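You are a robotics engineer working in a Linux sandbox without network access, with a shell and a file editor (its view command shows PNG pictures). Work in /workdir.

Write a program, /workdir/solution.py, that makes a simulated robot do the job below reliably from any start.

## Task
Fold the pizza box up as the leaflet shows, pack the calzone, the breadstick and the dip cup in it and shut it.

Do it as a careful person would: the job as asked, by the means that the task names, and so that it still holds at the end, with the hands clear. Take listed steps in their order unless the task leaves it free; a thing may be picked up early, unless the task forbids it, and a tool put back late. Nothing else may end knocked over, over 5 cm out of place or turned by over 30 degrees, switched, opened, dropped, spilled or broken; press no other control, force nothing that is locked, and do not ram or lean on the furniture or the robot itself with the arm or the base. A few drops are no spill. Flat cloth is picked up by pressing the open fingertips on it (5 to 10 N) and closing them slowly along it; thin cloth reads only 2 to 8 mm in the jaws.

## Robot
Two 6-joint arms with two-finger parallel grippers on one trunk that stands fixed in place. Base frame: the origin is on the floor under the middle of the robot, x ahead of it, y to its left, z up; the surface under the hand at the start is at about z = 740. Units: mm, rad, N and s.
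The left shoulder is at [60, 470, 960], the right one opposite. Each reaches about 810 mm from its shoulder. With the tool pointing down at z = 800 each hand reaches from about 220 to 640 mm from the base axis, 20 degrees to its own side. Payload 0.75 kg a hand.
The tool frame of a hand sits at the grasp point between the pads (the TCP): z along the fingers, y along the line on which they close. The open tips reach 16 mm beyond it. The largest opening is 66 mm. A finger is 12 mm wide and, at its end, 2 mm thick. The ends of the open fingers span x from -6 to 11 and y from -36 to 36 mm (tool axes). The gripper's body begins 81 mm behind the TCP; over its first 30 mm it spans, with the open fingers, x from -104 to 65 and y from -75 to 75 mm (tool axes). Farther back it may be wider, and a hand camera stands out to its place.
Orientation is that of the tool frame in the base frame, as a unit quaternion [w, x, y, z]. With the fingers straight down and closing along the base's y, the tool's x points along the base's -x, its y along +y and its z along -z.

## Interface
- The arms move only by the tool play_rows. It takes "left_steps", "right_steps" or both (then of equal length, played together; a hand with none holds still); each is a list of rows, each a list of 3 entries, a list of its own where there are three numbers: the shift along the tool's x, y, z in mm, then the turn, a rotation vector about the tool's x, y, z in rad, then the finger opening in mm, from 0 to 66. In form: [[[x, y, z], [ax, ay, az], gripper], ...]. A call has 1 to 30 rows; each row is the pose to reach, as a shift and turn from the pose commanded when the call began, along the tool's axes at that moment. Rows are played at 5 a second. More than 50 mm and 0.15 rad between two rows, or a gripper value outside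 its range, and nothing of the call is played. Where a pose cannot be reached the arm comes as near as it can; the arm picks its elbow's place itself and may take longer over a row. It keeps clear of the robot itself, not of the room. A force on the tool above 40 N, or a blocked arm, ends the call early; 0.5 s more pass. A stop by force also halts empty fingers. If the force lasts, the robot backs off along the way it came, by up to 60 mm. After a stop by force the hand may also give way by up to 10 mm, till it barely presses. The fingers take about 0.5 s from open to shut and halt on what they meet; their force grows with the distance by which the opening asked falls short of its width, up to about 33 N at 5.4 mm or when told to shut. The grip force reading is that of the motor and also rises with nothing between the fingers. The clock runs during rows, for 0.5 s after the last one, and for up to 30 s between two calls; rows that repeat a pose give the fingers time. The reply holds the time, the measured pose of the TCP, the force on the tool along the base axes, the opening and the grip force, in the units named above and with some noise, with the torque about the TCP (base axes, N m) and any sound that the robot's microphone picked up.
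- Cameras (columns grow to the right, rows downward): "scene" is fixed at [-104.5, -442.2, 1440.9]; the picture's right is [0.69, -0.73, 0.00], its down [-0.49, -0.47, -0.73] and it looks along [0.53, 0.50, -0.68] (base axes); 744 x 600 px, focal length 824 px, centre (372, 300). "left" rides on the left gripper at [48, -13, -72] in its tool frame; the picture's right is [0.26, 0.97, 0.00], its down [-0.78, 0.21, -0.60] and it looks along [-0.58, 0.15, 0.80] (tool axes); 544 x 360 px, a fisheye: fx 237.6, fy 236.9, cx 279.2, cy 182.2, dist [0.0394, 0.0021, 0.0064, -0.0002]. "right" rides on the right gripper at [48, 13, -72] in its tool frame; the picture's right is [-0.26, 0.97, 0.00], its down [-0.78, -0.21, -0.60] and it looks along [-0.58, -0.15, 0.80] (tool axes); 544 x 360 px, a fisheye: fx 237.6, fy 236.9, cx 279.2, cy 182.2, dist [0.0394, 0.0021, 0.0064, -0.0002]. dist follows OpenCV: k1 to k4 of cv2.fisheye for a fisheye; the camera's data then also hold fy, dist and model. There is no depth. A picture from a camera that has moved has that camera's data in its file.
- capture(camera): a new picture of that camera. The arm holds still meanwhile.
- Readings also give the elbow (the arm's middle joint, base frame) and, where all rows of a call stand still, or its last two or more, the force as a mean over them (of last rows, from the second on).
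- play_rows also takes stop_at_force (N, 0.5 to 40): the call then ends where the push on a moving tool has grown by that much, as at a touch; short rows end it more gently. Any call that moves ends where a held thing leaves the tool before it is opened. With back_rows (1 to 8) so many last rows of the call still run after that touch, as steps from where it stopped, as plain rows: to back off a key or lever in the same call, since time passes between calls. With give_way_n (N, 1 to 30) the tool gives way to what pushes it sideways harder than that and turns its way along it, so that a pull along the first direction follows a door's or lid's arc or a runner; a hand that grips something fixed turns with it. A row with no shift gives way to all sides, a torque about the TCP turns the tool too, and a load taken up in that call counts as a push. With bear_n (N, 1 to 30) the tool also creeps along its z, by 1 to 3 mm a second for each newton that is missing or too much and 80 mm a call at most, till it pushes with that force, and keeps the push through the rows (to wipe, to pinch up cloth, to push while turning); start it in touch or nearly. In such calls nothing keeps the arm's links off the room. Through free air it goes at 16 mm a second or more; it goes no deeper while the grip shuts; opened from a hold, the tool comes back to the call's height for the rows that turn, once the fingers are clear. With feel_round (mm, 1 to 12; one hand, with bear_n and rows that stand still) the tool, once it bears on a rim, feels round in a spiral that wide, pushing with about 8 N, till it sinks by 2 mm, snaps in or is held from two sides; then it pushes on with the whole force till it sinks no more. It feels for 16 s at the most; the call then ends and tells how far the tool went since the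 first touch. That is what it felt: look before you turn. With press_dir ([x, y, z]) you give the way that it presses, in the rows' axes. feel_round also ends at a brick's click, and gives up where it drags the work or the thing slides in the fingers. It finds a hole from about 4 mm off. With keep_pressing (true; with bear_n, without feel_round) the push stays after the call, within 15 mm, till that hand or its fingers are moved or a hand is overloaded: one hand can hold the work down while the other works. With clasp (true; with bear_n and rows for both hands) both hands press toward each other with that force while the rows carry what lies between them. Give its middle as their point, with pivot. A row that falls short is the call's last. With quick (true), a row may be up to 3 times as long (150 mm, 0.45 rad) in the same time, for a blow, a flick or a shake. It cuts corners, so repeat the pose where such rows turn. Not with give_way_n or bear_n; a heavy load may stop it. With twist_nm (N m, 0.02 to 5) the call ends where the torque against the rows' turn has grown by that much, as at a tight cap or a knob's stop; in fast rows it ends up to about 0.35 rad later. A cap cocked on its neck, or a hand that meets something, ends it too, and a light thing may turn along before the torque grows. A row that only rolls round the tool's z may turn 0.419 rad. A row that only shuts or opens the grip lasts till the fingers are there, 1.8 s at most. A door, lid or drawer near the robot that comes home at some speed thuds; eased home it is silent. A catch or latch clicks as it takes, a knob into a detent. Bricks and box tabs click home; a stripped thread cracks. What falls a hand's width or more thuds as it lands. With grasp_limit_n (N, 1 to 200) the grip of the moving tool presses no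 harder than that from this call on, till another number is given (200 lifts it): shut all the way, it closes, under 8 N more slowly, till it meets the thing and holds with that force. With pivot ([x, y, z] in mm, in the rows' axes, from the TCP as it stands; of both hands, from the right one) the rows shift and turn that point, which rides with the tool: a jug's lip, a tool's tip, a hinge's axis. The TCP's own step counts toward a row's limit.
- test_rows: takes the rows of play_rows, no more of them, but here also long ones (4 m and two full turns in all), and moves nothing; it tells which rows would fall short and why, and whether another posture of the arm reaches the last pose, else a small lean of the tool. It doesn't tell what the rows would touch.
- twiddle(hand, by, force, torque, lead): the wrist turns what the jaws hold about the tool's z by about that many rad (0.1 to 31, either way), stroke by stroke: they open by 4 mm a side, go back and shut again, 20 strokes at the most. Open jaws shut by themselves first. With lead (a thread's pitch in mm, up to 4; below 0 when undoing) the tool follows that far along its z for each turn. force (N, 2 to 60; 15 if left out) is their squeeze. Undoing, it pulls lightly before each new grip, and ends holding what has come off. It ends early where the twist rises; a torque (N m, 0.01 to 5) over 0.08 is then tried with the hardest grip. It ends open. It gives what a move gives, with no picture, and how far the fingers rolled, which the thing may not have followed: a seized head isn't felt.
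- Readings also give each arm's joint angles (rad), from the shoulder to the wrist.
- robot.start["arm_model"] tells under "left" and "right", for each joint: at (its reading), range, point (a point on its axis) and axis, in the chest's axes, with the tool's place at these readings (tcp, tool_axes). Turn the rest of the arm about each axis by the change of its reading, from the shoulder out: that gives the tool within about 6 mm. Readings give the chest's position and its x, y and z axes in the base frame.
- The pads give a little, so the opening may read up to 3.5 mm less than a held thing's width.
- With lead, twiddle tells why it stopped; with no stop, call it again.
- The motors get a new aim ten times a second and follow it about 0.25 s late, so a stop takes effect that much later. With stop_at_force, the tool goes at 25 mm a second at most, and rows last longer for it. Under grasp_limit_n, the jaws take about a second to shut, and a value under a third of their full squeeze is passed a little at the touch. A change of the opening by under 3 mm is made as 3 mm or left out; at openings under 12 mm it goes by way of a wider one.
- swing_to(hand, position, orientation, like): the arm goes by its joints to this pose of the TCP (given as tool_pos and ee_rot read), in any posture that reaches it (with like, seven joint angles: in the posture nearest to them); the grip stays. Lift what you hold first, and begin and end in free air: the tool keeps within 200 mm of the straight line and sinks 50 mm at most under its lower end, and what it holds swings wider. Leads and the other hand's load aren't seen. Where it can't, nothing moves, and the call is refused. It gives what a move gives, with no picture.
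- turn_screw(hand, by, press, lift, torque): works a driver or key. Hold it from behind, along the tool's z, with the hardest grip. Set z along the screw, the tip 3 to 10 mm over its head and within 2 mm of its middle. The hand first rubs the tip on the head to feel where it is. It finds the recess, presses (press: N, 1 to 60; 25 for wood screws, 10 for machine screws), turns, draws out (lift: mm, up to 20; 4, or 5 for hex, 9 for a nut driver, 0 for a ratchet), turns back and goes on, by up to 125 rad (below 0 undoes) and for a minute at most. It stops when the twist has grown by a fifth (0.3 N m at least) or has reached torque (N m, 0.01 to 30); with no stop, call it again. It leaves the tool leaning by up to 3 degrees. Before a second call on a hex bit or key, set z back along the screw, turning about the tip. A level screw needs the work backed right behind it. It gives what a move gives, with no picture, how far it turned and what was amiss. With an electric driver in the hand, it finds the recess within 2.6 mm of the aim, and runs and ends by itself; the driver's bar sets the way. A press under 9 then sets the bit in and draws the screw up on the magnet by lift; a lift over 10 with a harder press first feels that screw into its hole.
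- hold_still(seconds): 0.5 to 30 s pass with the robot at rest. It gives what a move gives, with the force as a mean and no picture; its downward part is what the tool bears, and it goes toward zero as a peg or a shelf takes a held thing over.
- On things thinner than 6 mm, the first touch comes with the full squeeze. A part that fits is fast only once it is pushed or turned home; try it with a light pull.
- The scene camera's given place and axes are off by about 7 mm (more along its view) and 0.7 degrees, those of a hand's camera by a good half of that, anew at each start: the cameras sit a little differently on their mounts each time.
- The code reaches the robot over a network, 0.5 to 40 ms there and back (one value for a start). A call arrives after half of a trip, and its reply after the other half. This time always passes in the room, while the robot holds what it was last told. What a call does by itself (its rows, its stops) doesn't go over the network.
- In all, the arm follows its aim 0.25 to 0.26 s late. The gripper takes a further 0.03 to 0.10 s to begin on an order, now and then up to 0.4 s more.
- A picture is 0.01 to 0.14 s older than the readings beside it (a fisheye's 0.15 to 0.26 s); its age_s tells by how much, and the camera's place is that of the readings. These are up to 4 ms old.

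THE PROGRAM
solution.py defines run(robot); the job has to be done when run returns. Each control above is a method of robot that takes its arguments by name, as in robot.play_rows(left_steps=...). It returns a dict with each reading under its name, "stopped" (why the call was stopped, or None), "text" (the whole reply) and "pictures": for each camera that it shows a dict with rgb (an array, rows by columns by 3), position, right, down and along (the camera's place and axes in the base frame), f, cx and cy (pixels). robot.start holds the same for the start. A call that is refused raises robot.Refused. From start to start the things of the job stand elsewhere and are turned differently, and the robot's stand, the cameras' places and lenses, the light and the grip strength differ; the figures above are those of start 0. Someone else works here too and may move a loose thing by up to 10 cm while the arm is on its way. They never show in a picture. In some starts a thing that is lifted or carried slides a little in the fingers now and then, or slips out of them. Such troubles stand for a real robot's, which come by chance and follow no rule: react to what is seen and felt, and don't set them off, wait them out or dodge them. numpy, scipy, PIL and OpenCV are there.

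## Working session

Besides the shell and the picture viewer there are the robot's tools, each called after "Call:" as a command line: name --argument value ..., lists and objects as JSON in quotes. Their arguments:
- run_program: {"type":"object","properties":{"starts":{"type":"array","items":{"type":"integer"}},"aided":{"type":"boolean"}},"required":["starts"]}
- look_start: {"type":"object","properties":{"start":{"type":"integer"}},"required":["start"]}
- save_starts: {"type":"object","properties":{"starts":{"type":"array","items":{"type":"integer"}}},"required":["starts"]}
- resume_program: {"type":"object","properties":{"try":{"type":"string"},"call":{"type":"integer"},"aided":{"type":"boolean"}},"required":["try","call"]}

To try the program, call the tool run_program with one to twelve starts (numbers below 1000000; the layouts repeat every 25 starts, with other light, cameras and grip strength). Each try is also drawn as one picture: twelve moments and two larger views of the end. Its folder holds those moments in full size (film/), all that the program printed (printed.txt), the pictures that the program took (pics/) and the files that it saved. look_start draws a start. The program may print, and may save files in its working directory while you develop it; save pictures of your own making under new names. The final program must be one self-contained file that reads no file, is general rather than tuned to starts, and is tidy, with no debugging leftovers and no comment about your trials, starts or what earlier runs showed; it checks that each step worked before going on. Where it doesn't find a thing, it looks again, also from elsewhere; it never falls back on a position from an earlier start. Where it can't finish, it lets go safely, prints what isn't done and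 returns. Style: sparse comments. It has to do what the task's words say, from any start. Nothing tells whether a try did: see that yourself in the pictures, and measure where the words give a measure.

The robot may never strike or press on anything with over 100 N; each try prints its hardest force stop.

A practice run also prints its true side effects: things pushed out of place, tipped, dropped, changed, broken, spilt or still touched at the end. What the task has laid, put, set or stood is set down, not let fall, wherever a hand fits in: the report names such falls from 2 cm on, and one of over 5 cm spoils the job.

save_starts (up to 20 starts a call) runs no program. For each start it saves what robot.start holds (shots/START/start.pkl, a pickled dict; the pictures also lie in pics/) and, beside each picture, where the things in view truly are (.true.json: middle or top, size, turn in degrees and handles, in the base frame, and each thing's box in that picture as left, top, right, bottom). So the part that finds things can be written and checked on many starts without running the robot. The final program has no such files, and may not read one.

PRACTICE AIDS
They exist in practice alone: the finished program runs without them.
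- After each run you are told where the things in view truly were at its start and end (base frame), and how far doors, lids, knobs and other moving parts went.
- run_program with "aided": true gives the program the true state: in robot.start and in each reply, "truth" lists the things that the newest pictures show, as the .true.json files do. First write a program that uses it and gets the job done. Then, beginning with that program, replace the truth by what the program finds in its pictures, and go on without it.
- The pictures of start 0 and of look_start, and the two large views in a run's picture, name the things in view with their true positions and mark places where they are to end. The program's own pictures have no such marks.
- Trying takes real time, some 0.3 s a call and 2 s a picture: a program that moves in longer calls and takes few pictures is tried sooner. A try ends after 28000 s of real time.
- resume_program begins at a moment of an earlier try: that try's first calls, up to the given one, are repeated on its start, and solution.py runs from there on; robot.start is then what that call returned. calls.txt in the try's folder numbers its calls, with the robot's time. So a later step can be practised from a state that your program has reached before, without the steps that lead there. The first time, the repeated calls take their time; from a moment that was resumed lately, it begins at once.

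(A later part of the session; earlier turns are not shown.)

```bash
cd /workdir; cat src/ops.py
```

```text
FRONT_SPOTS = [(0, (0, -70)), (0.1, (0, -115)), (0.2, (0, -170)), (0.3, (55, -175)), (0.3, (-55, -175))]
FLOOR_SPOTS = [(0, (0, -25)), (0.2, (0, -10))]
BACK_SPOTS = [(0, (0, 20)), (0.3, (0, 40)), (0.6, (0, 60))]
DRAG_SPOTS = {"left": [(0, "lid", (0, 200)), (0.2, "lid", (0, 245)), (0.3, "base", (0, 45)), (0.4, "base", (40, 45))],
              "right": [(0, "base", (0, -40)), (0.1, "front", (0, -115)), (0.2, "inner", (0, -175)),
                        (0.3, "inner", (-55, -175)), (0.4, "near front ear", (-112, -118))]}


def crease_torque(name, angle):
    if not name.endswith("side"):
        return PANELS[name].length * 1.1
    splaying_ears = 250 * np.clip((angle - 130) / 12, 0, 1)
    return PANELS[name].length * (1.1 + 0.016 * max(angle, 0)) + splaying_ears


def springback(angle):
    """Where a crease comes to rest after it was bent so far."""
    return 0.55 * angle - 6


def leans(headings, tilts):
    return [(tilt, heading, leaning(heading, tilt, roll))
            for tilt in tilts for heading in headings for roll in ((0, 90, 180, 270) if tilt else (0,))]


class Pinch:
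    """Poses in which one finger stands just inside a crease while the other bears on the panel's edge."""

    def __init__(self, box, name, across, lean, side):
        panel = PANELS[name]
        self.span, self.depth, self.side = panel.span, 8, side
        self.wide = min(66, self.span + self.depth + 9)
        self.out = box.place[:3, :3] @ panel.out
        self.foot = apply(box.place, panel.point(across, -self.depth, 1.5 + 6 * abs(np.sin(rad(lean)))))
        self.upright = turn(self.out * rad(lean)) @ axes(-Z, -side * self.out)

    def step(self, tilt, width, press=0, z=0, order=None, share=0, shove=0):
        R = turn(cross(self.out, Z) * rad(tilt)) @ self.upright
        step = finger(self.foot + Z * z, R, width, self.side, -Z * press - self.out * shove, order)
        step.point = step.point - Y * self.side * width * share
        return step

    def heights(self, arm):
        """Of the inner and the outer fingertip."""
        return apply(arm.at, TIP + np.outer([1, -1], Y * self.side * arm.width / 2))[:, 2]


class Hands(Eyes):
    """The pieces of handwork. Each plans a way, looks from above its start, and then acts."""

    def plan(self, arm, ways, steps_of, what, touch=(), beside=None):
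        way = self.choose(arm, ways, steps_of, touch, beside)
        if way is None:
            raise Stuck(f"the {arm.name} arm finds no way to {what}")
        return way

    def plan_held(self, arm, ways, steps_of, what, touch, spots, later=(), width=6):
        """Plan a piece of work, and have the other hand hold the box down clear of it."""
        other = self.other(arm)
        self.let_go(arm)
        way = self.choose(arm, ways, steps_of, touch) if np.any(other.step.push) else None
        if way is None:
            way = self.plan(arm, ways, steps_of, what, touch, NOTHING)
            self.hold(other, spots, self.swept(arm, steps_of(way)), later, width)
        return way

    def approach(self, arm, steps_of, way):
        """Go to a way's first step; returns its steps for the box as it is seen from there."""
        thought = self.box.place
        self.travel(arm, steps_of(way)[0])
        self.glance(arm)
        shift, angle = gap(thought, self.box.place)
        if shift > 15 or angle > 0.1:
            raise Again("the box has moved")
        return steps_of(way)

    def swept(self, arm, steps):
        balls = [arm.balls(arm.chain.solve(step.T), step.width) for step in steps]
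        return [np.concatenate(part) for part in zip(*balls)]

    def expect(self, angles):
        self.box = self.box.bent(angles)

    def let_go(self, arm):
        if np.any(arm.step.push):
            self.go(arm, arm.step.moved(), arm.step.moved(Z * 45 - 45 * arm.step.T[:3, 2]))

    def take_card(self, arm, force):
        self.grip(arm, 0, grasp_limit_n=force)
        if not 0.8 < arm.width < 6:
            raise Again("the fingers missed the card")

    def lean_axes(self, tilt, lean, side):
        """Jaws along the box, the wrist tilted toward its front and leaning toward its near side."""
        return self.box.place[:3, :3] @ turn(X * rad(tilt)) @ turn(-Y * rad(lean)) @ axes(-Z, side * Y)

    def press_ways(self, arm, spots):
        toward = -90 * arm.chain.sign + self.box.yaw
        return [(cost + abs(heading - toward) / 150 + abs(tilt - 44) / 60, (spot, R))
                for cost, spot in spots for tilt, heading, R in leans(toward + np.arange(-45, 46, 15), (20, 32, 44, 50))]

    def hold(self, arm, spots, beside, later, width):
        def steps(way):
            step = corner(apply(self.box.place, [*way[0], 2]), way[1], width)
            return [step.moved(Z * 40 - 55 * way[1][:, 2]), step] + [Step(step.T, width, box=box) for box in later]

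        self.let_go(arm)
        way = self.plan(arm, self.press_ways(arm, spots), steps, "hold the box", beside=beside)
        above, step, *_ = self.approach(arm, steps, way)
        self.go(arm, above, step.moved(Z * 10))
        self.go(arm, step, step.moved(push=-Z * 20), pace=5)

    def drag(self, goal, press=14):
        """Slide the box toward a place with the fingertips of both hands."""
        def steps(way):
            first, last = (corner(apply(place, [*way[0], 2]), way[1], 6) for place in (self.box.place, goal))
            first.box, last.box = self.box, Box(goal, self.box.angles)
            return [first.moved(Z * 70), first, last, last.moved(Z * 70)]

        arms, ways, beside = (self.right, self.left), {}, NOTHING
        for arm in arms:
            self.let_go(arm)
            spots = [(cost, spot) for cost, name, spot in DRAG_SPOTS[arm.name]
                     if apply(self.box.frame(name), [*spot, 0])[2] < TABLE + 3 and apply(self.box.place, [*spot, 0])[0] > self.edge + 15]
            ways[arm] = self.plan(arm, self.press_ways(arm, spots), steps, "slide the box", beside=beside)
            beside = self.swept(arm, steps(ways[arm])[1:2])
        self.travel(self.right, steps(ways[self.right])[0])
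        self.approach(self.left, steps, ways[self.left])
        start, down = self.box.place, {arm: steps(ways[arm])[1] for arm in arms}
        self.do({arm: arm.line([down[arm].moved(Z * 8)]) for arm in arms})
        self.do({arm: arm.line([down[arm], down[arm].moved(push=-Z * press)], 4) for arm in arms})
        n = int(max(gap(down[arm].T, steps(ways[arm])[2].T)[0] for arm in arms) / 8) + 2
        paths = {}
        for arm in arms:
            points = [apply(blend(start, goal, s), [*ways[arm][0], 0]) for s in np.linspace(0, 1, n)]
            push = press * (0.5 * unit(points[-1] - points[0] + 1e-6) - Z)
            paths[arm] = [down[arm].moved(p - points[0], push=push) for p in points]
        self.do(paths)
        self.box = Box(goal, self.box.angles)
        self.do({arm: arm.line([arm.step.moved(), arm.step.moved(Z * 70)]) for arm in arms})

    def level(self, arm, pinch):
        """Set both fingertips down and return the tilt at which both bear."""
        at, wide = pinch.step, pinch.wide
        self.go(arm, at(2, wide, z=70), at(2, wide, z=15), at(2, wide, z=5))
        self.go(arm, at(2, wide), at(2, wide, 12), pace=10)
        pinch.foot[2] = pinch.heights(arm)[0]
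        low = -2.5
        if (pinch.foot + pinch.out * wide)[0] > self.edge + 12:
            self.go(arm, at(-7, wide, 12, z=3, share=1), angle=0.04)
            low = np.clip(deg((pinch.heights(arm)[1] - pinch.foot[2]) / wide) + 0.2, -3.7, -1.2)
        self.go(arm, at(low, wide, 14, share=0.4), angle=0.03)
        return low

    def pinch(self, arm, name, middle, press=18):
        """Fold a flat panel up with one hand, in stages: grip its edge, tilt the hand, let go."""
        def steps(way):
            pinch = Pinch(self.box, name, *way)
            at, wide = pinch.step, pinch.wide
            return [at(0, wide, z=70), at(0, wide), at(26, wide), at(52, wide - 17)]

        self.let_go(arm)
        ways = [(abs(shift) / 150 + abs(lean) / 25, (middle + shift, lean, side))
                for shift in (0, 25, -25, 50 * (middle == 0)) for lean in (0, -7, 7, -14, 14) for side in (1, -1)]
        way = self.plan(arm, ways, steps, f"lift the {name}", [name], NOTHING)
        self.make_room(arm, steps(way))
        self.approach(arm, steps, way)
        pinch = Pinch(self.box, name, *way)
        at, wide = pinch.step, pinch.wide
        low = self.level(arm, pinch)
        rest = self.box.angles[name]
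        for tilt in (24, 52, 44)[int(rest > 6) + int(rest > 22):]:
            guess = pinch.depth + pinch.span * np.cos(rad(rest)) - 1
            flat = low if rest < 20 else 0
            self.do({arm: [at(flat, guess, press, order=0, share=0.3, shove=5)] * 6}, grasp_limit_n=7)
            width = arm.width
            if width < guess - 12:
                raise Again("the finger slid over the edge")
            path = [at(flat, width, press, order=0, share=0.15, shove=5), at(6, width - 1, press, order=0, shove=5),
                    at(tilt, width - tilt / 8, press, order=0, shove=5)]
            self.do({arm: path[:1] + arm.line(path, angle=0.12)}, grasp_limit_n=14)
            self.do({arm: [at(tilt, arm.width + 4, 12)]})
            self.go(arm, at(tilt - 10, wide, 12), at(flat, wide, 12, share=0.2), angle=0.12)
            rest = 0.55 * (rest + tilt - 5)
            self.expect({name: rest})
        self.go(arm, at(0, wide), at(0, wide, z=75))

    def make_room(self, arm, steps):
        other = self.other(arm)
        if self.apart(self.swept(arm, steps), other.balls(other.aim, other.step.width)) < 10:
            self.let_go(other)
            self.park(other)

    def sweep(self, arm, name, top, middle, overlap, spots):
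        """Push a standing panel over to the given angle with the shut fingers."""
        first, panel = self.box.angles[name], PANELS[name]
        last = max(first, springback(top)) - 8

        def at(way, angle, load=0):
            across, R = way
            drop = overlap * (1 - np.sin(rad(min(angle, 90))))
            radius = panel.span - np.interp(angle, [100, 140], [overlap, 7])
            return against(self.box.bent({name: angle}), name, across, radius, R, 0, load * crease_torque(name, angle), drop)

        def steps(way):
            start, end = beside(at(way, first), name, 10), beside(at(way, last), name, 10)
            return [start.moved(Z * 65), start, *[at(way, a) for a in np.linspace(first, top, 4)[1:]], end, end.moved(Z * 65)]

        stiff = name.endswith("side")
        ways = [(shift / 200 + tilt / 120, (middle + shift, R)) for shift in ((0, 30, 55) if stiff else (0,))
                for tilt, _, R in leans(self.box.yaw + np.arange(0, 360, 30), (0, 15, 28, 40))]
        way = self.plan_held(arm, ways, steps, f"fold the {name}", [name], spots)
        above, start, *_, end, away = self.approach(arm, steps, way)
        angles = np.linspace(first, 142 if stiff else top, int((top - first) / 20) + 2)
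        path = [start, at(way, first)] + [at(way, a, min(1, 0.4 + (a - first) / 40)) for a in angles]
        self.go(arm, above, start, pace=15)
        self.do({arm: arm.line(path, 10) + path[-1:] * 2})
        load = 1
        for _ in range(8 * stiff):
            reach = apply(inv(self.box.place) @ arm.at, arm.step.point) - panel.hinge
            angle = deg(np.arctan2(reach[2], reach @ panel.out)) + 2
            if angle > top:
                break
            load += np.clip((30 - np.linalg.norm(arm.force)) / 40, -0.3, 0.3)
            self.do({arm: [at(way, angle + 2, load)] * 5})
        self.expect({name: springback(top)})
        self.go(arm, *[at(way, a, load=0.3) for a in np.linspace(top, last, 5)[1:-1]], end, away, pace=20)

    def turn_ear(self, arm, name, top=168):
        """Take an ear by its upper edge and turn it in, well past square."""
        wall = PANELS[name].parent
        first, upright = self.box.angles[name], self.box.angles[wall]

        def at(way, angle, side=min(upright, 80), width=0, lead=0):
            sign, lean = way
            bent = self.box.bent({name: angle, wall: side})
            spot = apply(bent.frame(name), PANELS[name].point(125 * PANELS[wall].out[0], 36, CARD / 2))
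            normal = bent.bent({name: angle + lead}).frame(name)[:3, 2]
            away = unit((spot - arm.chain.shoulder) * [1, 1, 0])
            step = finger(spot, axes(away * np.tan(rad(lean)) - Z, sign * normal), width)
            step.box = bent
            return step

        def steps(way):
            start, end = at(way, first, upright, 26), at(way, 86, 88, 16)
            return [start.moved(Z * 45), start, *[at(way, a) for a in np.linspace(first, top, 6)[1:]], end, end.moved(Z * 45)]

        ways = [(lean / 20, (sign, lean)) for sign in (1, -1) for lean in (0, 4, 8, 12)]
        way = self.plan_held(arm, ways, steps, f"turn the {name} in", [name, wall], FRONT_SPOTS)
        above, start, *_, end, away = self.approach(arm, steps, way)
        self.go(arm, above, start, pace=15)
        self.take_card(arm, 22)
        path = [at(way, a, lead=np.interp(a - first, [0, 30], [0, 8])) for a in np.linspace(first, top, 12)]
        self.go(arm, *path, *[at(way, a, s) for a, s in ((140, 80), (112, 83), (86, 88))], angle=0.14)
        self.expect({name: 86})
        self.do({arm: [end] * 2 + arm.line([end, away])})

    def take_wall(self, arm, name, beside):
        """Grip a side wall from above."""
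        def steps(way):
            across, lean, sign = way
            spot = apply(self.box.frame(name), PANELS[name].point(across, 26, CARD / 2))
            step = finger(spot, self.box.place[:3, :3] @ turn(-X * rad(lean)) @ axes(-Z, sign * X), 24)
            return [step.moved(Z * 60), step]

        ways = [((across + 10) / 100 + lean / 100, (across, lean, sign))
                for across in (-10, 10) for lean in (0, 15, 30, 42) for sign in (1, -1)]
        self.let_go(arm)
        self.go(arm, *self.approach(arm, steps, self.plan(arm, ways, steps, f"grip the {name}", [name], beside)), pace=15)
        self.take_card(arm, 25)

    def raise_front(self, arm):
        """While the other hand lifts the box a little, get under the front panels and push them upright."""
        other = self.other(arm)

        def under(way, reach):
            across, lean, side = way
            return corner(apply(self.box.place, [across, reach - 198.7, 6]), self.lean_axes(44, lean, side), 0)

        def at(way, angle, clear=0, load=0):
            across, lean, side = way
            bent = self.box.bent({"front": angle, "top": 6 * load, "inner": 6 * load})
            step = against(bent, "inner", across, 30, self.lean_axes(45 - angle / 6, lean, side))
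            return step.moved(-clear * bent.place[:3, 1], push=bent.frame("inner")[:3, 2] * load * 1.5)

        def steps(way):
            start, end = under(way, -16), at(way, 45, 15)
            return [start.moved(Z * 60), start, at(way, 45), at(way, 89, load=1), end, end.moved(Z * 50)]

        ways = [(lean / 60 + abs(across + 20) / 100, (across, lean, side)) for across in (-20, 0) for lean in (0, 10, 20) for side in (1, -1)]
        self.let_go(arm)
        way = self.plan(arm, ways, steps, "raise the front wall", ["inner", "top", "front"], NOTHING)
        self.take_wall(other, "near side", self.swept(arm, steps(way)))
        above, start, _, _, end, away = self.approach(arm, steps, way)
        self.go(arm, above, start, pace=15)
        held = other.step
        self.go(other, held.moved(Z * 30), pace=10)
        self.go(arm, under(way, 12), pace=8)
        self.do({other: other.line([held, held.moved(push=-Z * 12)], 8), arm: arm.line([at(way, 20)], 8)})
        self.go(arm, *[at(way, a, load=2 if a < 40 else 1) for a in np.linspace(30, 89, 5)], pace=12)
        self.go(arm, at(way, 70, load=0.4), at(way, 55), end, away, pace=20)
        self.expect({"front": 38, "top": 10})
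        self.do({other: [held] + [held.moved(width=24)] * 2 + other.line([held.moved(Z * 60, 24)])[1:]})

    def roll(self, arm):
        """Roll the inner wall over with one finger while the other backs the front wall, then squeeze it down."""
        front, top, inner = (self.box.angles[name] for name in ("front", "top", "inner"))

        def at(way, angles, tilt, width, radius, force=0, clear=0):
            across, lean, side = way
            bent = self.box.bent(dict(zip(("front", "top", "inner"), angles)))
            F = bent.frame("inner")
            spot = apply(F, PANELS["inner"].point(across, radius, -1 - clear))
            step = finger(spot, self.lean_axes(tilt, lean, side), width, side, F[:3, 2] * force)
            step.box = bent
            return step

        def over(way):
            keys = [((70, 12, 2), 25, 62, 36, 1, 2), ((84, 25, 6), 24, 62, 36, 2, 1), ((85, 50, 9), 20, 62, 36, 2.5),
                    ((85, 75, 10), 16, 62, 36, 3), ((85, 88, 18), 12, 62, 36, 6), ((86, 90, 30), 8, 58, 38, 4)]
            ahead = [key for key in keys[:-1] if sum(key[0]) > front + top + inner + 10] + keys[-1:]
            return [at(way, (front, top, inner), ahead[0][1], 62, 36, clear=18)] + [at(way, *key) for key in ahead]

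        def steps(way):
            path, home = over(way), at(way, (89, 92, 88), 0, 12, 42)
            last = home.moved(self.box.place[:3, 1] * 6, 30)
            return [path[0].moved(Z * 50), *path[::2], at(way, (87, 92, 48), 4, 40, 40), home, last, last.moved(Z * 70)]

        ways = [(lean / 60 - across / 100, (across, lean, side)) for across in (0, -15) for lean in (0, 8, 16, 24, 30) for side in (1, -1)]
        touch = ["inner", "top", "front", "near front ear", "far front ear"]
        way = self.plan_held(arm, ways, steps, "roll the inner wall over", touch, BACK_SPOTS)
        above, *_, middle, _, last, away = self.approach(arm, steps, way)
        self.go(arm, above, *over(way), pace=10, grasp_limit_n=200)
        self.do({arm: [middle.moved(width=0, push=-Z * 5)] * 4}, grasp_limit_n=9)
        low = at(way, (88, 92, 66), -6, 24, 44)
        self.go(arm, low.moved(width=0, push=-Z * 4), pace=5)
        self.do({arm: [low.moved(width=0)] * 4}, grasp_limit_n=200)
        for tilt, pull in ((6, 6), (12, 6), (0, 0), (0, -15)):
            self.go(arm, at(way, (89, 90, 88), tilt, 12, 42).moved(width=0, push=Z * pull))
        self.expect({"front": 90, "top": 85, "inner": 95})
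        self.do({arm: [arm.step.moved(width=arm.width + 5)]})
        self.go(arm, last, away)

    def press_front(self, arm, force, tilts, later=()):
        """Press on the front wall's top; returns the way back."""
        def steps(R):
            step = corner(apply(self.box.place, [0, -88, 54]), R, 30)
            return [step.moved(Z * 25 - 50 * R[:, 2]), step] + [Step(step.T, 30, box=box) for box in later]

        ways = [(abs(tilt - tilts[0]) / 60, leaning(self.box.yaw - 90, tilt, roll)) for tilt in tilts for roll in (0, 180)]
        way = self.plan(arm, ways, steps, "press the front wall", ["top", "inner", "front"], NOTHING)
        self.make_room(arm, steps(way))
        above, step, *_ = self.approach(arm, steps, way)
        self.go(arm, above, step.moved(Z * 8))
        self.go(arm, step, step.moved(push=-Z * force), pace=5)
        return [step.moved(), step.moved(Z * 6 - 40 * way[:, 2]), above]

    def lift_lid(self, arm):
        """Lift the lid by a wing, close to the back wall so that the wall's crease is the one that gives."""
        def at(way, back, width=0):
            lean, sign = way
            bent = self.box.bent({"back": back, "near wing": 90})
            spot = apply(bent.frame("near wing"), PANELS["near wing"].point(207, 24, CARD / 2))
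            step = finger(spot, bent.place[:3, :3] @ turn(X * rad(back - lean)) @ axes(-Z, sign * X), width)
            step.box = bent
            return step

        def steps(way):
            start, end = at(way, self.box.angles["back"], 22), at(way, 22, 22)
            return [start.moved(Z * 55), start, at(way, 55), end, end.moved(-55 * end.T[:3, 2])]

        ways = [(abs(lean - 25) / 50, (lean, sign)) for lean in (15, 25, 35) for sign in (1, -1)]
        way = self.plan_held(arm, ways, steps, "lift the lid", ["near wing"], FLOOR_SPOTS)
        above, start, _, end, away = self.approach(arm, steps, way)
        self.go(arm, above, start, pace=15)
        self.take_card(arm, 25)
        self.go(arm, *[at(way, a) for a in (10, 20, 30, 42, 55, 42, 30, 22)], pace=12)
        self.expect({"back": 14})
        self.do({arm: [end] * 2 + arm.line([end, away])})

    def raise_back(self, arm):
        """From behind, push the back wall upright and the lid over far enough to break its crease."""
        first, bent = self.box.angles["back"], self.box.angles["lid"]

        def at(way, back, lid=bent, clear=0):
            heading, side = way
            step = against(self.box.bent({"back": back, "lid": lid}), "lid", 0, 152, leaning(self.box.yaw + heading, 46, 90 * side))
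            return step.moved(clear * self.box.place[:3, 1])

        def steps(way):
            start, end = at(way, first, clear=35), at(way, 37, 11, 35)
            return [start.moved(Z * 70), start, at(way, first), at(way, 55), at(way, 90), at(way, 90, 32), end, end.moved(Z * 70)]

        ways = [((heading - 90) / 60, (heading, side)) for heading in (90, 105, 120) for side in (1, -1)]
        way = self.plan_held(arm, ways, steps, "raise the back wall", ["flap", "lid"], FLOOR_SPOTS, [self.box.bent({"back": 90, "lid": 32})])
        above, start, *_, end, away = self.approach(arm, steps, way)
        self.go(arm, above, start, pace=15)
        path = [at(way, a) for a in np.linspace(first, 90, 7)] + [at(way, 90, a) for a in (12, 24, 36)]
        self.go(arm, *path, *[at(way, b, l) for b, l in ((78, 28), (66, 22), (54, 16), (42, 11))], pace=15)
        self.expect({"back": 38, "lid": 12})
        self.go(arm, end, away)

    def put_in(self, arm, name, food):
        """Carry a thing to its place in the box and set it down."""
        (_, width), slot = FOOD[name]
        wide = min(66, width + 12)
        self.loose = np.array([(*(item.foot + s * turn(Z * rad(item.heading))[:, 0] + Z * 10), item.size[1] / 2)
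                               for other, item in food.items() if other != name
                               for s in np.linspace(-0.5, 0.5, 5) * (item.size[0] - item.size[1])]).reshape(-1, 4)

        def steps(way):
            heading, spin, tilt, cant, roll = way
            R = leaning(heading + food[name].heading, tilt)
            R = turn(cross(R[:, 1], Z) * rad(cant)) @ R @ turn(Z * rad(roll))
            rise = Z * (2.5 + 6 * np.sin(rad(tilt)) + wide / 2 * np.sin(rad(abs(cant))))
            take = finger(food[name].foot + rise, R, wide)
            put = finger(apply(self.box.place, [*slot, CARD]) + rise, turn(Z * rad(self.box.yaw + spin - heading - food[name].heading)) @ R, wide - 4)
            high = [step.moved(Z * (TABLE + 62 - foot)) for step, foot in ((take, food[name].foot[2]), (put, TABLE + CARD))]
            return [take.moved(Z * 25 - 45 * R[:, 2]), take, *high, put, put.moved(Z * 45 - 30 * put.T[:3, 2])]

        round_one = name == "dip cup"
        ways = [(tilt / 80 + abs(cant) / 20 + abs(spin + 90) / 200, (heading, spin, tilt, cant, roll))
                for heading in range(0, 360, 20 if round_one else 180) for spin in ((-90, -105, -120) if round_one else (-90,))
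                for tilt in range(0, 46, 6) for cant in ((0,) if round_one else (0, 4, -4, 8, -8)) for roll in (0, 180)]
        way = self.plan(arm, ways, steps, f"pack the {name}")
        self.travel(arm, steps(way)[0])
        seen = self.find_food(self.snap(arm)).get(name)
        if seen is None or np.linalg.norm((seen.foot - food[name].foot)[:2]) > 12:
            raise Again(f"the {name} has moved")
        across = steps(way)[1].T[:3, 1] * [1, 1, 0]
        food[name] = food[name]._replace(foot=food[name].foot + across * (across @ (seen.foot - food[name].foot)))
        above, take, lifted, over, put, away = steps(way)
        self.go(arm, above, take.moved(Z * 15), pace=20)
        self.go(arm, take, pace=6)
        self.grip(arm, 0, 4, grasp_limit_n=4)
        if not width - 12 < arm.width < width + 6:
            raise Again(f"the {name} is not in the fingers")
        self.go(arm, *[step.moved(width=0) for step in (lifted, over, put.moved(Z * 12))], pace=18)
        self.go(arm, put.moved(width=0), pace=4)
        if arm.width < width - 14:
            raise Again(f"the {name} slipped out")
        self.grip(arm, put.width)
        self.go(arm, put.moved(Z * 25), away, pace=15, grasp_limit_n=200)

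    def shut(self):
        """The left hand brings the lid over and backs the box; the right tucks the flap in and presses the lid home."""
        L, R = self.left, self.right
        back, lid, flap = (self.box.angles[name] for name in ("back", "lid", "flap"))

        def behind(side, back, lid, radius, clear=0, force=0):
            bent = self.box.bent({"back": back, "lid": lid})
            F = bent.frame("lid")
            step = finger(apply(F, PANELS["lid"].point(0, radius, -clear)), self.lean_axes(-42, 0, side), 64, -side, F[:3, 2] * force)
            step.box = bent
            return step

        def backing(side, lid, force=3, shove=0):
            step = behind(side, 90, lid, 47 / np.sin(rad(lid)) + 1.5 / np.tan(rad(lid)), 0, force)
            step.push = step.push - shove * self.box.place[:3, 1]
            return step

        def over(side):
            return [behind(side, back, lid, 160, 30), behind(side, back + 8, lid, 155, 6), behind(side, 70, lid + 4, 125, 2, 1),
                    behind(side, 89, lid + 10, 75, 2, 2), behind(side, 90, 35, 58, 1, 3), behind(side, 90, 50, 54, 1, 3), backing(side, 62)]

        def tucking(side, lid, flap, clear=0, force=0):
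            bent = self.box.bent({"back": 90, "lid": lid, "flap": flap})
            F = bent.frame("flap")
            step = finger(apply(F, PANELS["flap"].point(0, 22, -clear - 1)), self.lean_axes(45, 0, side), 0, push=F[:3, 2] * force)
            step.box = bent
            return step

        def tuck(side):
            return [tucking(side, 61, flap, 45), tucking(side, 61, flap, 4), tucking(side, 63, 85, 0, 2), tucking(side, 63, 114, 0, 3),
                    tucking(side, 69, 114, 0, 3), tucking(side, 75, 114, 0, 3), tucking(side, 80, 112, 0, 3)]

        sides, touch = [(0, 1), (0, -1)], ["lid", "flap", "back", "top", "inner", "front"]
        left = self.plan(L, sides, over, "bring the lid over", touch, NOTHING)
        right = self.plan(R, sides, tuck, "tuck the flap in", touch, self.swept(L, over(left)[-1:]))
        away = self.press_front(R, 12, (40, 30, 48, 20), [over(left)[-1].box])
        start, *path = over(left)
        self.travel(L, start)
        self.go(L, *path, pace=12)
        self.box = path[-1].box
        self.go(R, *away, away[-1].moved(-30 * self.box.place[:3, 1]))
        start, *path = tuck(right)
        self.travel(R, start)
        for step in path:
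            self.do({R: R.line([step], 8), L: L.line([backing(left, step.box.angles["lid"] + 1, 4, 2)], 2)})
        self.go(L, backing(left, 83, 7, 2), pace=5)
        self.go(R, R.step.moved(-25 * self.box.place[:3, 1] + Z * 10))
        self.go(L, backing(left, 87, 7), pace=4)
        self.expect({"back": 90, "lid": 90, "flap": 90})
        top = corner(apply(self.box.place, [0, -62, 54]), self.lean_axes(40, 0, right), 0)
        self.go(R, R.step.moved(Z * 35), top.moved(Z * 25))
        self.go(R, top, top.moved(push=-Z * 2), pace=5)
        self.go(L, L.step.moved(), *[L.step.moved(Z * z + 15 * self.box.place[:3, 1]) for z in (15, 70)])
        self.go(R, top, top.moved(Z * 30), top.moved(Z * 90 - 100 * self.box.place[:3, 1]), pace=8)
```

```bash
cd /workdir; cat src/view.py src/eyes.py
```

```text
def each(frames, points):
    return np.einsum("nij,nj->ni", frames[:, :3, :3], points) + frames[:, :3, 3]


def sample(image, pixels):
    pixels = np.clip(pixels, -9, 9999).astype(np.float32)
    return cv2.remap(image, pixels[..., 0], pixels[..., 1], cv2.INTER_LINEAR)


def spread(shift, yaw, height=1.0, tilt=0.25, creases={}):
    """How far the box may be from where it is thought to be, in the terms of Box.varied."""
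    return np.array([shift, shift, height, tilt, tilt, yaw] + [creases.get(name, 0) for name in CREASES], float)


class View:
    """A hand camera's picture. Green minus blue tells card from table, in shade as well as in light."""

    def __init__(self, picture, arm, other):
        self.lens, self.arm, self.q = picture, arm, arm.q
        self.read = pose(picture["position"], np.column_stack([picture[key] for key in ("right", "down", "along")]))
        self.camera = self.placed(arm.offset, arm.mount)
        red, green, blue = cv2.split(cv2.GaussianBlur(picture["rgb"].astype(np.float32), (0, 0), 0.7))
        self.yellow, self.red, self.bright = green - blue, red - green, red
        self.open = self.unhidden(other).astype(np.float32)
        self.clear = self.open * (red > 40)
        tan = (self.yellow > 42) & (self.red < 0.9 * self.yellow) & (self.clear > 0)
        self.level = np.median(self.yellow[tan]) if tan.any() else 60.0
        reddish = np.clip(self.red - 0.85 * self.yellow - 4, 0, None)
        self.card = np.clip((self.yellow - 2 * reddish - 10) / (self.level - 10), 0, 1.1).astype(np.float32)
        self.vote = np.clip(3 * self.card - 1.8, -1, 1) * self.clear

    def placed(self, offset, mount):
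        """The camera's true pose, given the errors of the joint readings and of its mount."""
        tool = self.arm.chain.tool
        return tool(self.q + offset) @ inv(tool(self.q)) @ self.read @ pose(mount[:3], turn(mount[3:]))

    def project(self, points):
        p = (points - self.camera[:3, 3]) @ self.camera[:3, :3]
        off = np.hypot(p[..., 0], p[..., 1]) + 1e-9
        angle = np.minimum(np.arctan2(off, p[..., 2]), 1.9)
        scale = angle * np.polyval([*self.lens["dist"][::-1], 1], angle ** 2) / off
        return p[..., :2] * scale[..., None] * [self.lens["f"], self.lens["fy"]] + [self.lens["cx"], self.lens["cy"]]

    def on_plane(self, pixels, height):
        """The points at a height that the pixels show."""
        p = (pixels - [self.lens["cx"], self.lens["cy"]]) / [self.lens["f"], self.lens["fy"]]
        off = angle = np.linalg.norm(p, axis=-1, keepdims=True) + 1e-9
        for _ in range(6):
            angle = off / np.polyval([*self.lens["dist"][::-1], 1], angle ** 2)
        rays = np.concatenate([p / off * np.sin(angle), np.cos(angle)], -1) @ self.camera[:3, :3].T
        return self.camera[:3, 3] + rays * (height - self.camera[2, 3]) / np.minimum(rays[..., 2:], -0.01)

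    def unhidden(self, other):
        """Where neither the lens's rim nor the own fingers nor the other arm are in the way."""
        mask = np.zeros(self.bright.shape, np.uint8)
        cv2.circle(mask, (int(self.lens["cx"]), int(self.lens["cy"])), int(1.1 * self.lens["f"]), 1, -1)
        s = np.linspace(-3, 85, 30)
        for side in (-1, 1):
            edges = [np.column_stack([x, side * (self.arm.width / 2 + y), 16 - s])
                     for x in (-6 - 0.4 * s, 11 + 0.24 * s) for y in (0.05 * s - 2, 5 + 0.5 * s)]
            outline = self.project(apply(self.arm.at, np.vstack(edges)))
            cv2.fillConvexPoly(mask, cv2.convexHull(outline.astype(np.int32)), 0)
        centres, radii = other.balls(other.q + other.offset, other.width)
        sizes = 1.15 * self.lens["f"] * (radii + 4) / np.linalg.norm(centres - self.camera[:3, 3], axis=1)
        for pixel, size in zip(self.project(centres).astype(int).tolist(), sizes):
            cv2.circle(mask, pixel, int(size), 0, -1)
        return mask

    def silhouette(self, box, shrink=1):
        pixels = ((self.project(each(box.rim_frames(), RIM)) + 0.5) / shrink - 0.5) * 8
        mask = np.zeros(np.array(self.vote.shape) // shrink, np.uint8)
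        for outline in np.split(pixels.astype(np.int32), np.flatnonzero(np.diff(RIM_PANEL)) + 1):
            cv2.fillPoly(mask, [outline], 1, shift=3)
        return mask

    def search(self, box, sigma, rounds=9, crowd=90):
        """The variation of the box whose silhouette covers the most card and the least else."""
        vote = cv2.resize(self.vote, np.array(self.vote.shape[::-1]) // 2, interpolation=cv2.INTER_AREA)
        random, free = np.random.default_rng(0), sigma > 3
        best, width = np.zeros((1, len(sigma))), sigma * free
        for _ in range(rounds):
            tries = np.vstack([best, best[random.integers(len(best), size=crowd)] + width * random.normal(size=(crowd, len(sigma)))])
            score = [np.sum(vote * self.silhouette(box.varied(x), 2)) - 2 * np.sum((x[free] / sigma[free]) ** 2) for x in tries]
            best = tries[np.argsort(score)[::-1][:8]]
            width = 0.4 * width + 0.4 * best.std(0)
        return best[0]

    def edges(self, box, radius):
        """Points of the box's outline: where on the blank, where seen, the outward direction, and whether found."""
        frames, flat = box.rim_frames(), RIM + RIM_STEP / 2
        outward = np.cross(RIM_STEP, Z)
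        eye = np.einsum("nji,nj->ni", frames[:, :3, :3], self.camera[:3, 3] - each(frames, flat))
        flat[:, 2] -= CARD / 2 * np.sign(np.sum(eye * outward, 1) * eye[:, 2])
        pixels = self.project(each(frames, flat))
        along = self.project(each(frames, flat + 0.01 * RIM_STEP)) - pixels
        along /= np.linalg.norm(along, axis=1)[:, None] + 1e-12
        normal = along[:, ::-1] * [-1, 1] * np.sign(eye[:, 2:])
        s = np.arange(-radius - 3, radius + 3.1, 0.5)
        line = pixels[:, None] + normal[:, None] * s[:, None]
        mask = self.silhouette(box).astype(np.float32)
        around = pixels[:, None] + normal[:, None] * np.array([-3, 2.5, 5])[:, None]
        shown = np.all(np.abs(sample(mask, around) - [1, 0, 0]) < 0.1, 1) & np.all(sample(self.clear, around) > 0.99, 1)
        card = np.mean([sample(self.card, line + k * along[:, None]) for k in (-1.5, 0, 1.5)], 0)
        clear = sample(self.clear, line) > 0.99
        slope = card[:, 4:-8] - card[:, 8:-4]
        fitting = (card[:, :-12] > 0.65) & (card[:, 12:] < 0.55) & clear[:, :-12] & clear[:, 12:]
        score = slope * fitting * np.exp(-0.5 * (s[6:-6] / radius) ** 2)
        i, k = np.arange(len(flat)), np.clip(score.argmax(1), 1, score.shape[1] - 2)
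        a, b, c = slope[i, k - 1], slope[i, k], slope[i, k + 1]
        offset = s[6:-6][k] + 0.5 * np.clip(0.5 * (a - c) / np.minimum(a - 2 * b + c, -1e-6), -1, 1)
        return flat, pixels + normal * offset[:, None], normal, shown, shown & (score[i, k] > 0.12)

    def fit(self, box, sigma, x=None, radii=(9, 6, 4, 3, 3)):
        """Fit the box's outline to the picture's edges."""
        x = np.zeros(len(sigma)) if x is None else x
        free = np.diag(sigma)[sigma > 0]
        for radius in radii:
            flat, seen, normal, shown, found = self.edges(box.varied(x), radius)

            def miss(x):
                return np.sum((self.project(each(box.varied(x).rim_frames(), flat)) - seen) * normal, 1)[found]

            for _ in range(2):
                error = miss(x)
                J = np.array([(miss(x + 1e-3 * d) - error) * 1e3 for d in free])
                weight = (radius / 3) ** -2 / (1 + (error * 3 / radius) ** 2) ** 2
                information = J * weight @ J.T + np.eye(len(free))
                x = x - np.linalg.solve(information, J * weight @ error + x[sigma > 0] / sigma[sigma > 0]) @ free
        return Fit(box.varied(x), np.sum(np.abs(miss(x)) < 1.5), shown.sum(), free.T @ np.linalg.inv(information) @ free)


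class Fit:
    def __init__(self, box, hits, shown, covariance):
        self.box, self.hits, self.shown, self.covariance = box, hits, shown, covariance
        self.share = hits / max(shown, 1)
GROUND = np.insert(np.mgrid[140:800:8, -450:760:8].transpose(1, 2, 0), 2, TABLE, 2).astype(float)
READING_ERRORS = np.tile([0.025, 0.02, 0.02, 0.05, 0.05, 0.05, 5, 5, 5, 0.008, 0.008, 0.008], 2)
SURVEY = [(0, 0, 350, 0), (90, -110, 250, 60), (90, 110, 300, 130), (-110, 120, 230, 180),
          (-120, -20, 330, 240), (-60, -130, 240, 300), (20, 30, 200, 200)]
BOARD = 10
FOOD = {"dip cup": ((54, 54), (-26, 46)), "calzone": ((86, 48), (-30, -27)), "breadstick": ((103, 28), (40, 0))}
Item = namedtuple("Item", "foot heading size misfit")


class Eyes(Rig):
    """Keeps track of the box and of the table around it, through the hand cameras."""

    def __init__(self, robot):
        super().__init__(robot)
        self.bare = np.full(GROUND.shape[:2], 0.6)
        self.edge, self.things = 0, np.empty((0, 3))
        self.fixed, self.card_yellow = {}, 60

    def snap(self, arm):
        return View(self.robot.capture(camera=arm.name)["pictures"][arm.name], arm, self.other(arm))

    def view(self, arm, points, eye, roll=None):
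        """A picture of the points from near the given place, past the fingers."""
        target, home = points.mean(0), unit((arm.chain.shoulder - eye) * [1, 1, 0])
        other = self.other(arm)
        centres, radii = other.balls(other.aim, other.step.width)
        ways = []
        for pull in (0, 50, 100, 170, 250):
            at = eye + home * pull
            rays, to_arm = points - at, centres - at
            rays /= np.linalg.norm(rays, axis=1)[:, None]
            unhidden = np.all(np.sum(to_arm ** 2, 1) - (rays @ to_arm.T) ** 2 > radii ** 2, 1)
            for spin in range(0, 360, 20):
                for aside in (0, -22, 22):
                    R = axes(target - at, Y) @ turn(Z * rad(spin)) @ turn(X * rad(aside)) @ turn(Y * rad(11))
                    x, y, z = (rays @ R).T
                    seen = np.mean(unhidden & (np.abs(deg(np.arctan2(-x, z)) - 11) < 18) & (np.abs(y) < 0.8))
                    twist = gap(pose(R=R), arm.step.T)[1] / 12 if roll is None else abs((spin - roll + 180) % 360 - 180) / 60
                    ways.append((pull / 250 + abs(aside) / 200 + twist - seen, Step(pose(at - R @ arm.eye, R), 66)))
        step = self.choose(arm, ways, lambda step: [step], beside=None if np.any(other.step.push) else NOTHING)
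        if step is None:
            raise Stuck(f"the {arm.name} arm finds no place to look from")
        self.travel(arm, step)
        return self.snap(arm)

    def map_table(self, view):
        """Note where the table is bare, and from that its front edge and the things on it."""
        pale = (view.clear > 0) & (view.bright > 90) & (view.yellow < 25) & (view.red < 25)
        if pale.sum() < 500:
            return
        tint = np.median(view.yellow[pale]) + np.interp(view.bright, [80, 170], [20, 13])
        table = (view.yellow < tint) & (view.red < tint + 6) & (view.bright > 48)
        shown = view.open * (1 - cv2.dilate(view.silhouette(self.box), np.ones((11, 11), np.uint8)))
        pixels = view.project(GROUND)
        steep = np.linalg.norm(GROUND - view.camera[:3, 3], axis=2) < 2.1 * (view.camera[2, 3] - TABLE)
        self.bare += 0.4 * steep * (sample(shown, pixels) > 0.99) * (sample(table.astype(np.float32), pixels) - self.bare)
        ahead = np.abs(GROUND[0, :, 1] - 150) < 300
        self.edge = GROUND[np.argmin(np.cumsum(np.mean(self.bare[:, ahead] - 0.55, 1))), 0, 0] + 4
        taken = cv2.morphologyEx((self.bare < 0.3).astype(np.uint8), cv2.MORPH_OPEN, np.ones((4, 4), np.uint8))
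        taken[GROUND[..., 0] < self.edge + 20] = 0
        heights = np.minimum(10 * cv2.distanceTransform(taken, cv2.DIST_L2, 3) - 8, 28)[taken > 0]
        self.things = GROUND[taken > 0]
        self.loose = np.column_stack([self.things[:, :2], TABLE + heights, np.full(len(heights), 7)])[::2]

    def find_blank(self, view, guess, shift, yaw):
        box = guess.varied(view.search(guess, spread(shift, yaw), 12, 150))
        fit = view.fit(box, spread(25, 8, 25, 6), radii=(24, 18, 12, 8, 5, 3, 3))
        return fit if fit.hits > 40 and fit.share > 0.8 else None

    def adjust(self, sights):
        """Solve for the blank's place and the errors of both arms' readings; returns the worst misfit."""
        def misfits(x):
            place, rows = pose([x[0], x[1], TABLE], turn(Z * x[2])), []
            for view, fit in sights:
                errors = x[3:].reshape(2, 12)[int(view.arm is self.right)]
                D = inv(place) @ view.placed(errors[:6], errors[6:]) @ inv(view.camera) @ fit.box.place
                noise = np.linalg.cholesky(0.3 * fit.covariance[:6, :6] + np.diag([0.6, 0.6, 0.6, 0.12, 0.12, 0.12]) ** 2)
                rows.append(np.linalg.solve(noise, np.r_[D[:3, 3], deg(turn_of(D[:3, :3]))]))
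            return np.array(rows)

        first = sights[-1][1].box
        x = least_squares(lambda x: np.r_[misfits(x).ravel(), x[3:] / READING_ERRORS],
                          np.r_[first.place[:2, 3], rad(first.yaw), 0 * READING_ERRORS], x_scale=np.r_[9, 9, 0.03, READING_ERRORS]).x
        self.box = Box(pose([x[0], x[1], TABLE], turn(Z * x[2])))
        for arm, errors in zip((self.left, self.right), x[3:].reshape(2, 12)):
            arm.correct(errors[:6], errors[6:])
        return np.linalg.norm(misfits(x), axis=1).max()

    def calibrate(self):
        """Find the flat blank, and learn from many views of it where the hands truly are."""
        self.box = Box(pose([400, 100, TABLE]))
        for _ in range(3):
            sights = []
            for arm in (self.left, self.right):
                self.park(self.other(arm))
                for dx, dy, height, roll in SURVEY:
                    points = apply(self.box.place, RIM[::6])
                    points = points[np.argsort(np.linalg.norm(points - arm.chain.shoulder, axis=1))[:70]]
                    out = (points.mean(0) - arm.chain.shoulder) * [1, 1, 0]
                    above = arm.chain.shoulder * [1, 1, 0] + out * min(1, 450 / np.linalg.norm(out))
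                    view = self.view(arm, points, above + [dx, dy, TABLE + height], roll)
                    fit = self.find_blank(view, self.box, 25, 6) or self.find_blank(view, self.box, 90, 30)
                    if fit:
                        sights.append((view, fit))
                        misfit = self.adjust(sights)
            if min(sum(view.arm is arm for view, _ in sights) for arm in (self.left, self.right)) >= 5 and misfit < 7:
                for view, _ in sights:
                    view.camera = view.placed(view.arm.offset, view.arm.mount)
                    self.map_table(view)
                self.card_yellow = np.median([view.level for view, _ in sights if view.arm is self.right])
                return
        raise Stuck("the flat box is not found")

    def track(self, view, creases={}, shift=4, yaw=1.5):
        """Fit the box to a picture; creases tells by how much those just worked on may be off."""
        creases = {name: 2.5 for name, angle in self.box.angles.items() if abs(angle) > 5} | creases
        sigma = spread(shift, yaw, creases={name: off for name, off in creases.items() if name not in self.fixed})
        return view.fit(self.box, sigma, view.search(self.box, sigma) if sigma.max() > 5 else None)

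    def glance(self, arm):
        """Check the box's place from where the hand is."""
        view = self.snap(arm)
        fit = self.track(view)
        if fit.share < 0.7 and fit.shown > 15:
            self.inspect(arm)
        elif fit.hits > 25:
            self.box = Box(fit.box.on_table().place, self.box.angles)

    def inspect(self, arm, creases={}):
        """Look at the box, above all at the named creases, and from elsewhere if that leaves doubt."""
        for other_side, dy, height in ((1, 0, 270), (-1, -40, 320), (0.2, 70, 380), (1, -90, 400)):
            names = [name for name in creases if creases[name] > 10] or ["base"]
            points = np.vstack([apply(self.box.frame(name), PANELS[name].rim[::2]) for name in names])
            if creases:
                points = np.vstack([points, apply(self.box.place, PANELS["base"].rim[::8])])
            x, y, z = apply(inv(self.box.place), points).mean(0)
            eye = [other_side * (90 if x < -20 else -120), 0.8 * y + dy, height + z]
            view = self.view(arm, points, apply(self.box.place, eye))
            for shift, yaw in ((8, 3.5), (60, 20)):
                fit = self.track(view, creases, shift, yaw)
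                if fit.hits > 40 and fit.share > 0.8:
                    self.box = fit.box.on_table()
                    self.map_table(view)
                    return
        raise Stuck("the box is not recognised")

    def find_food(self, view):
        """The calzone, the breadstick and the cup, as far as the picture shows them whole."""
        found = {}
        lid = (view.red > 1.6 * self.card_yellow) & (view.yellow < 0.45 * view.red)
        crust = (view.yellow > 1.17 * self.card_yellow) & (view.yellow + view.red > 2.05 * self.card_yellow)
        for mask, height in ((lid, 25), (crust, 9)):
            mask = cv2.morphologyEx(mask.astype(np.uint8), cv2.MORPH_CLOSE, np.ones((3, 3), np.uint8))
            mask = cv2.morphologyEx(mask, cv2.MORPH_OPEN, np.ones((5, 5), np.uint8))
            for contour in cv2.findContours(mask, cv2.RETR_EXTERNAL, cv2.CHAIN_APPROX_NONE)[0]:
                pixels = cv2.convexHull(contour)[:, 0].astype(float)
                if len(pixels) < 6 or sample(view.open, pixels[None]).min() < 0.5:
                    continue
                ring = pixels.mean(0) + (pixels - pixels.mean(0)) * 1.25
                on_board = np.mean((sample(view.red, ring[None]) > 0.8 * sample(view.yellow, ring[None]))
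                                   & (sample(view.red, ring[None]) > 0.45 * self.card_yellow)) > 0.5
                x, y, _ = apply(inv(self.box.place), view.on_plane(pixels.mean(0), TABLE + height))
                foot = TABLE + (CARD if max(abs(x), abs(y)) < 85 else BOARD * on_board)
                outline = view.on_plane(pixels, foot + height)[:, :2].astype(np.float32)
                m = cv2.moments(outline)
                heading = 0.5 * np.arctan2(2 * m["mu11"], m["mu20"] - m["mu02"])
                R = turn(Z * heading)[:2, :2]
                low, high = (outline @ R).min(0), (outline @ R).max(0)
                for name, (size, _) in FOOD.items():
                    misfit = np.abs((high - low) / size - 1).max()
                    if (name == "dip cup") == (height == 25) and misfit < min(0.3, found[name].misfit if name in found else 1):
                        found[name] = Item(np.r_[R @ (low + high) / 2, foot], deg(heading), high - low, misfit)
        return found
```

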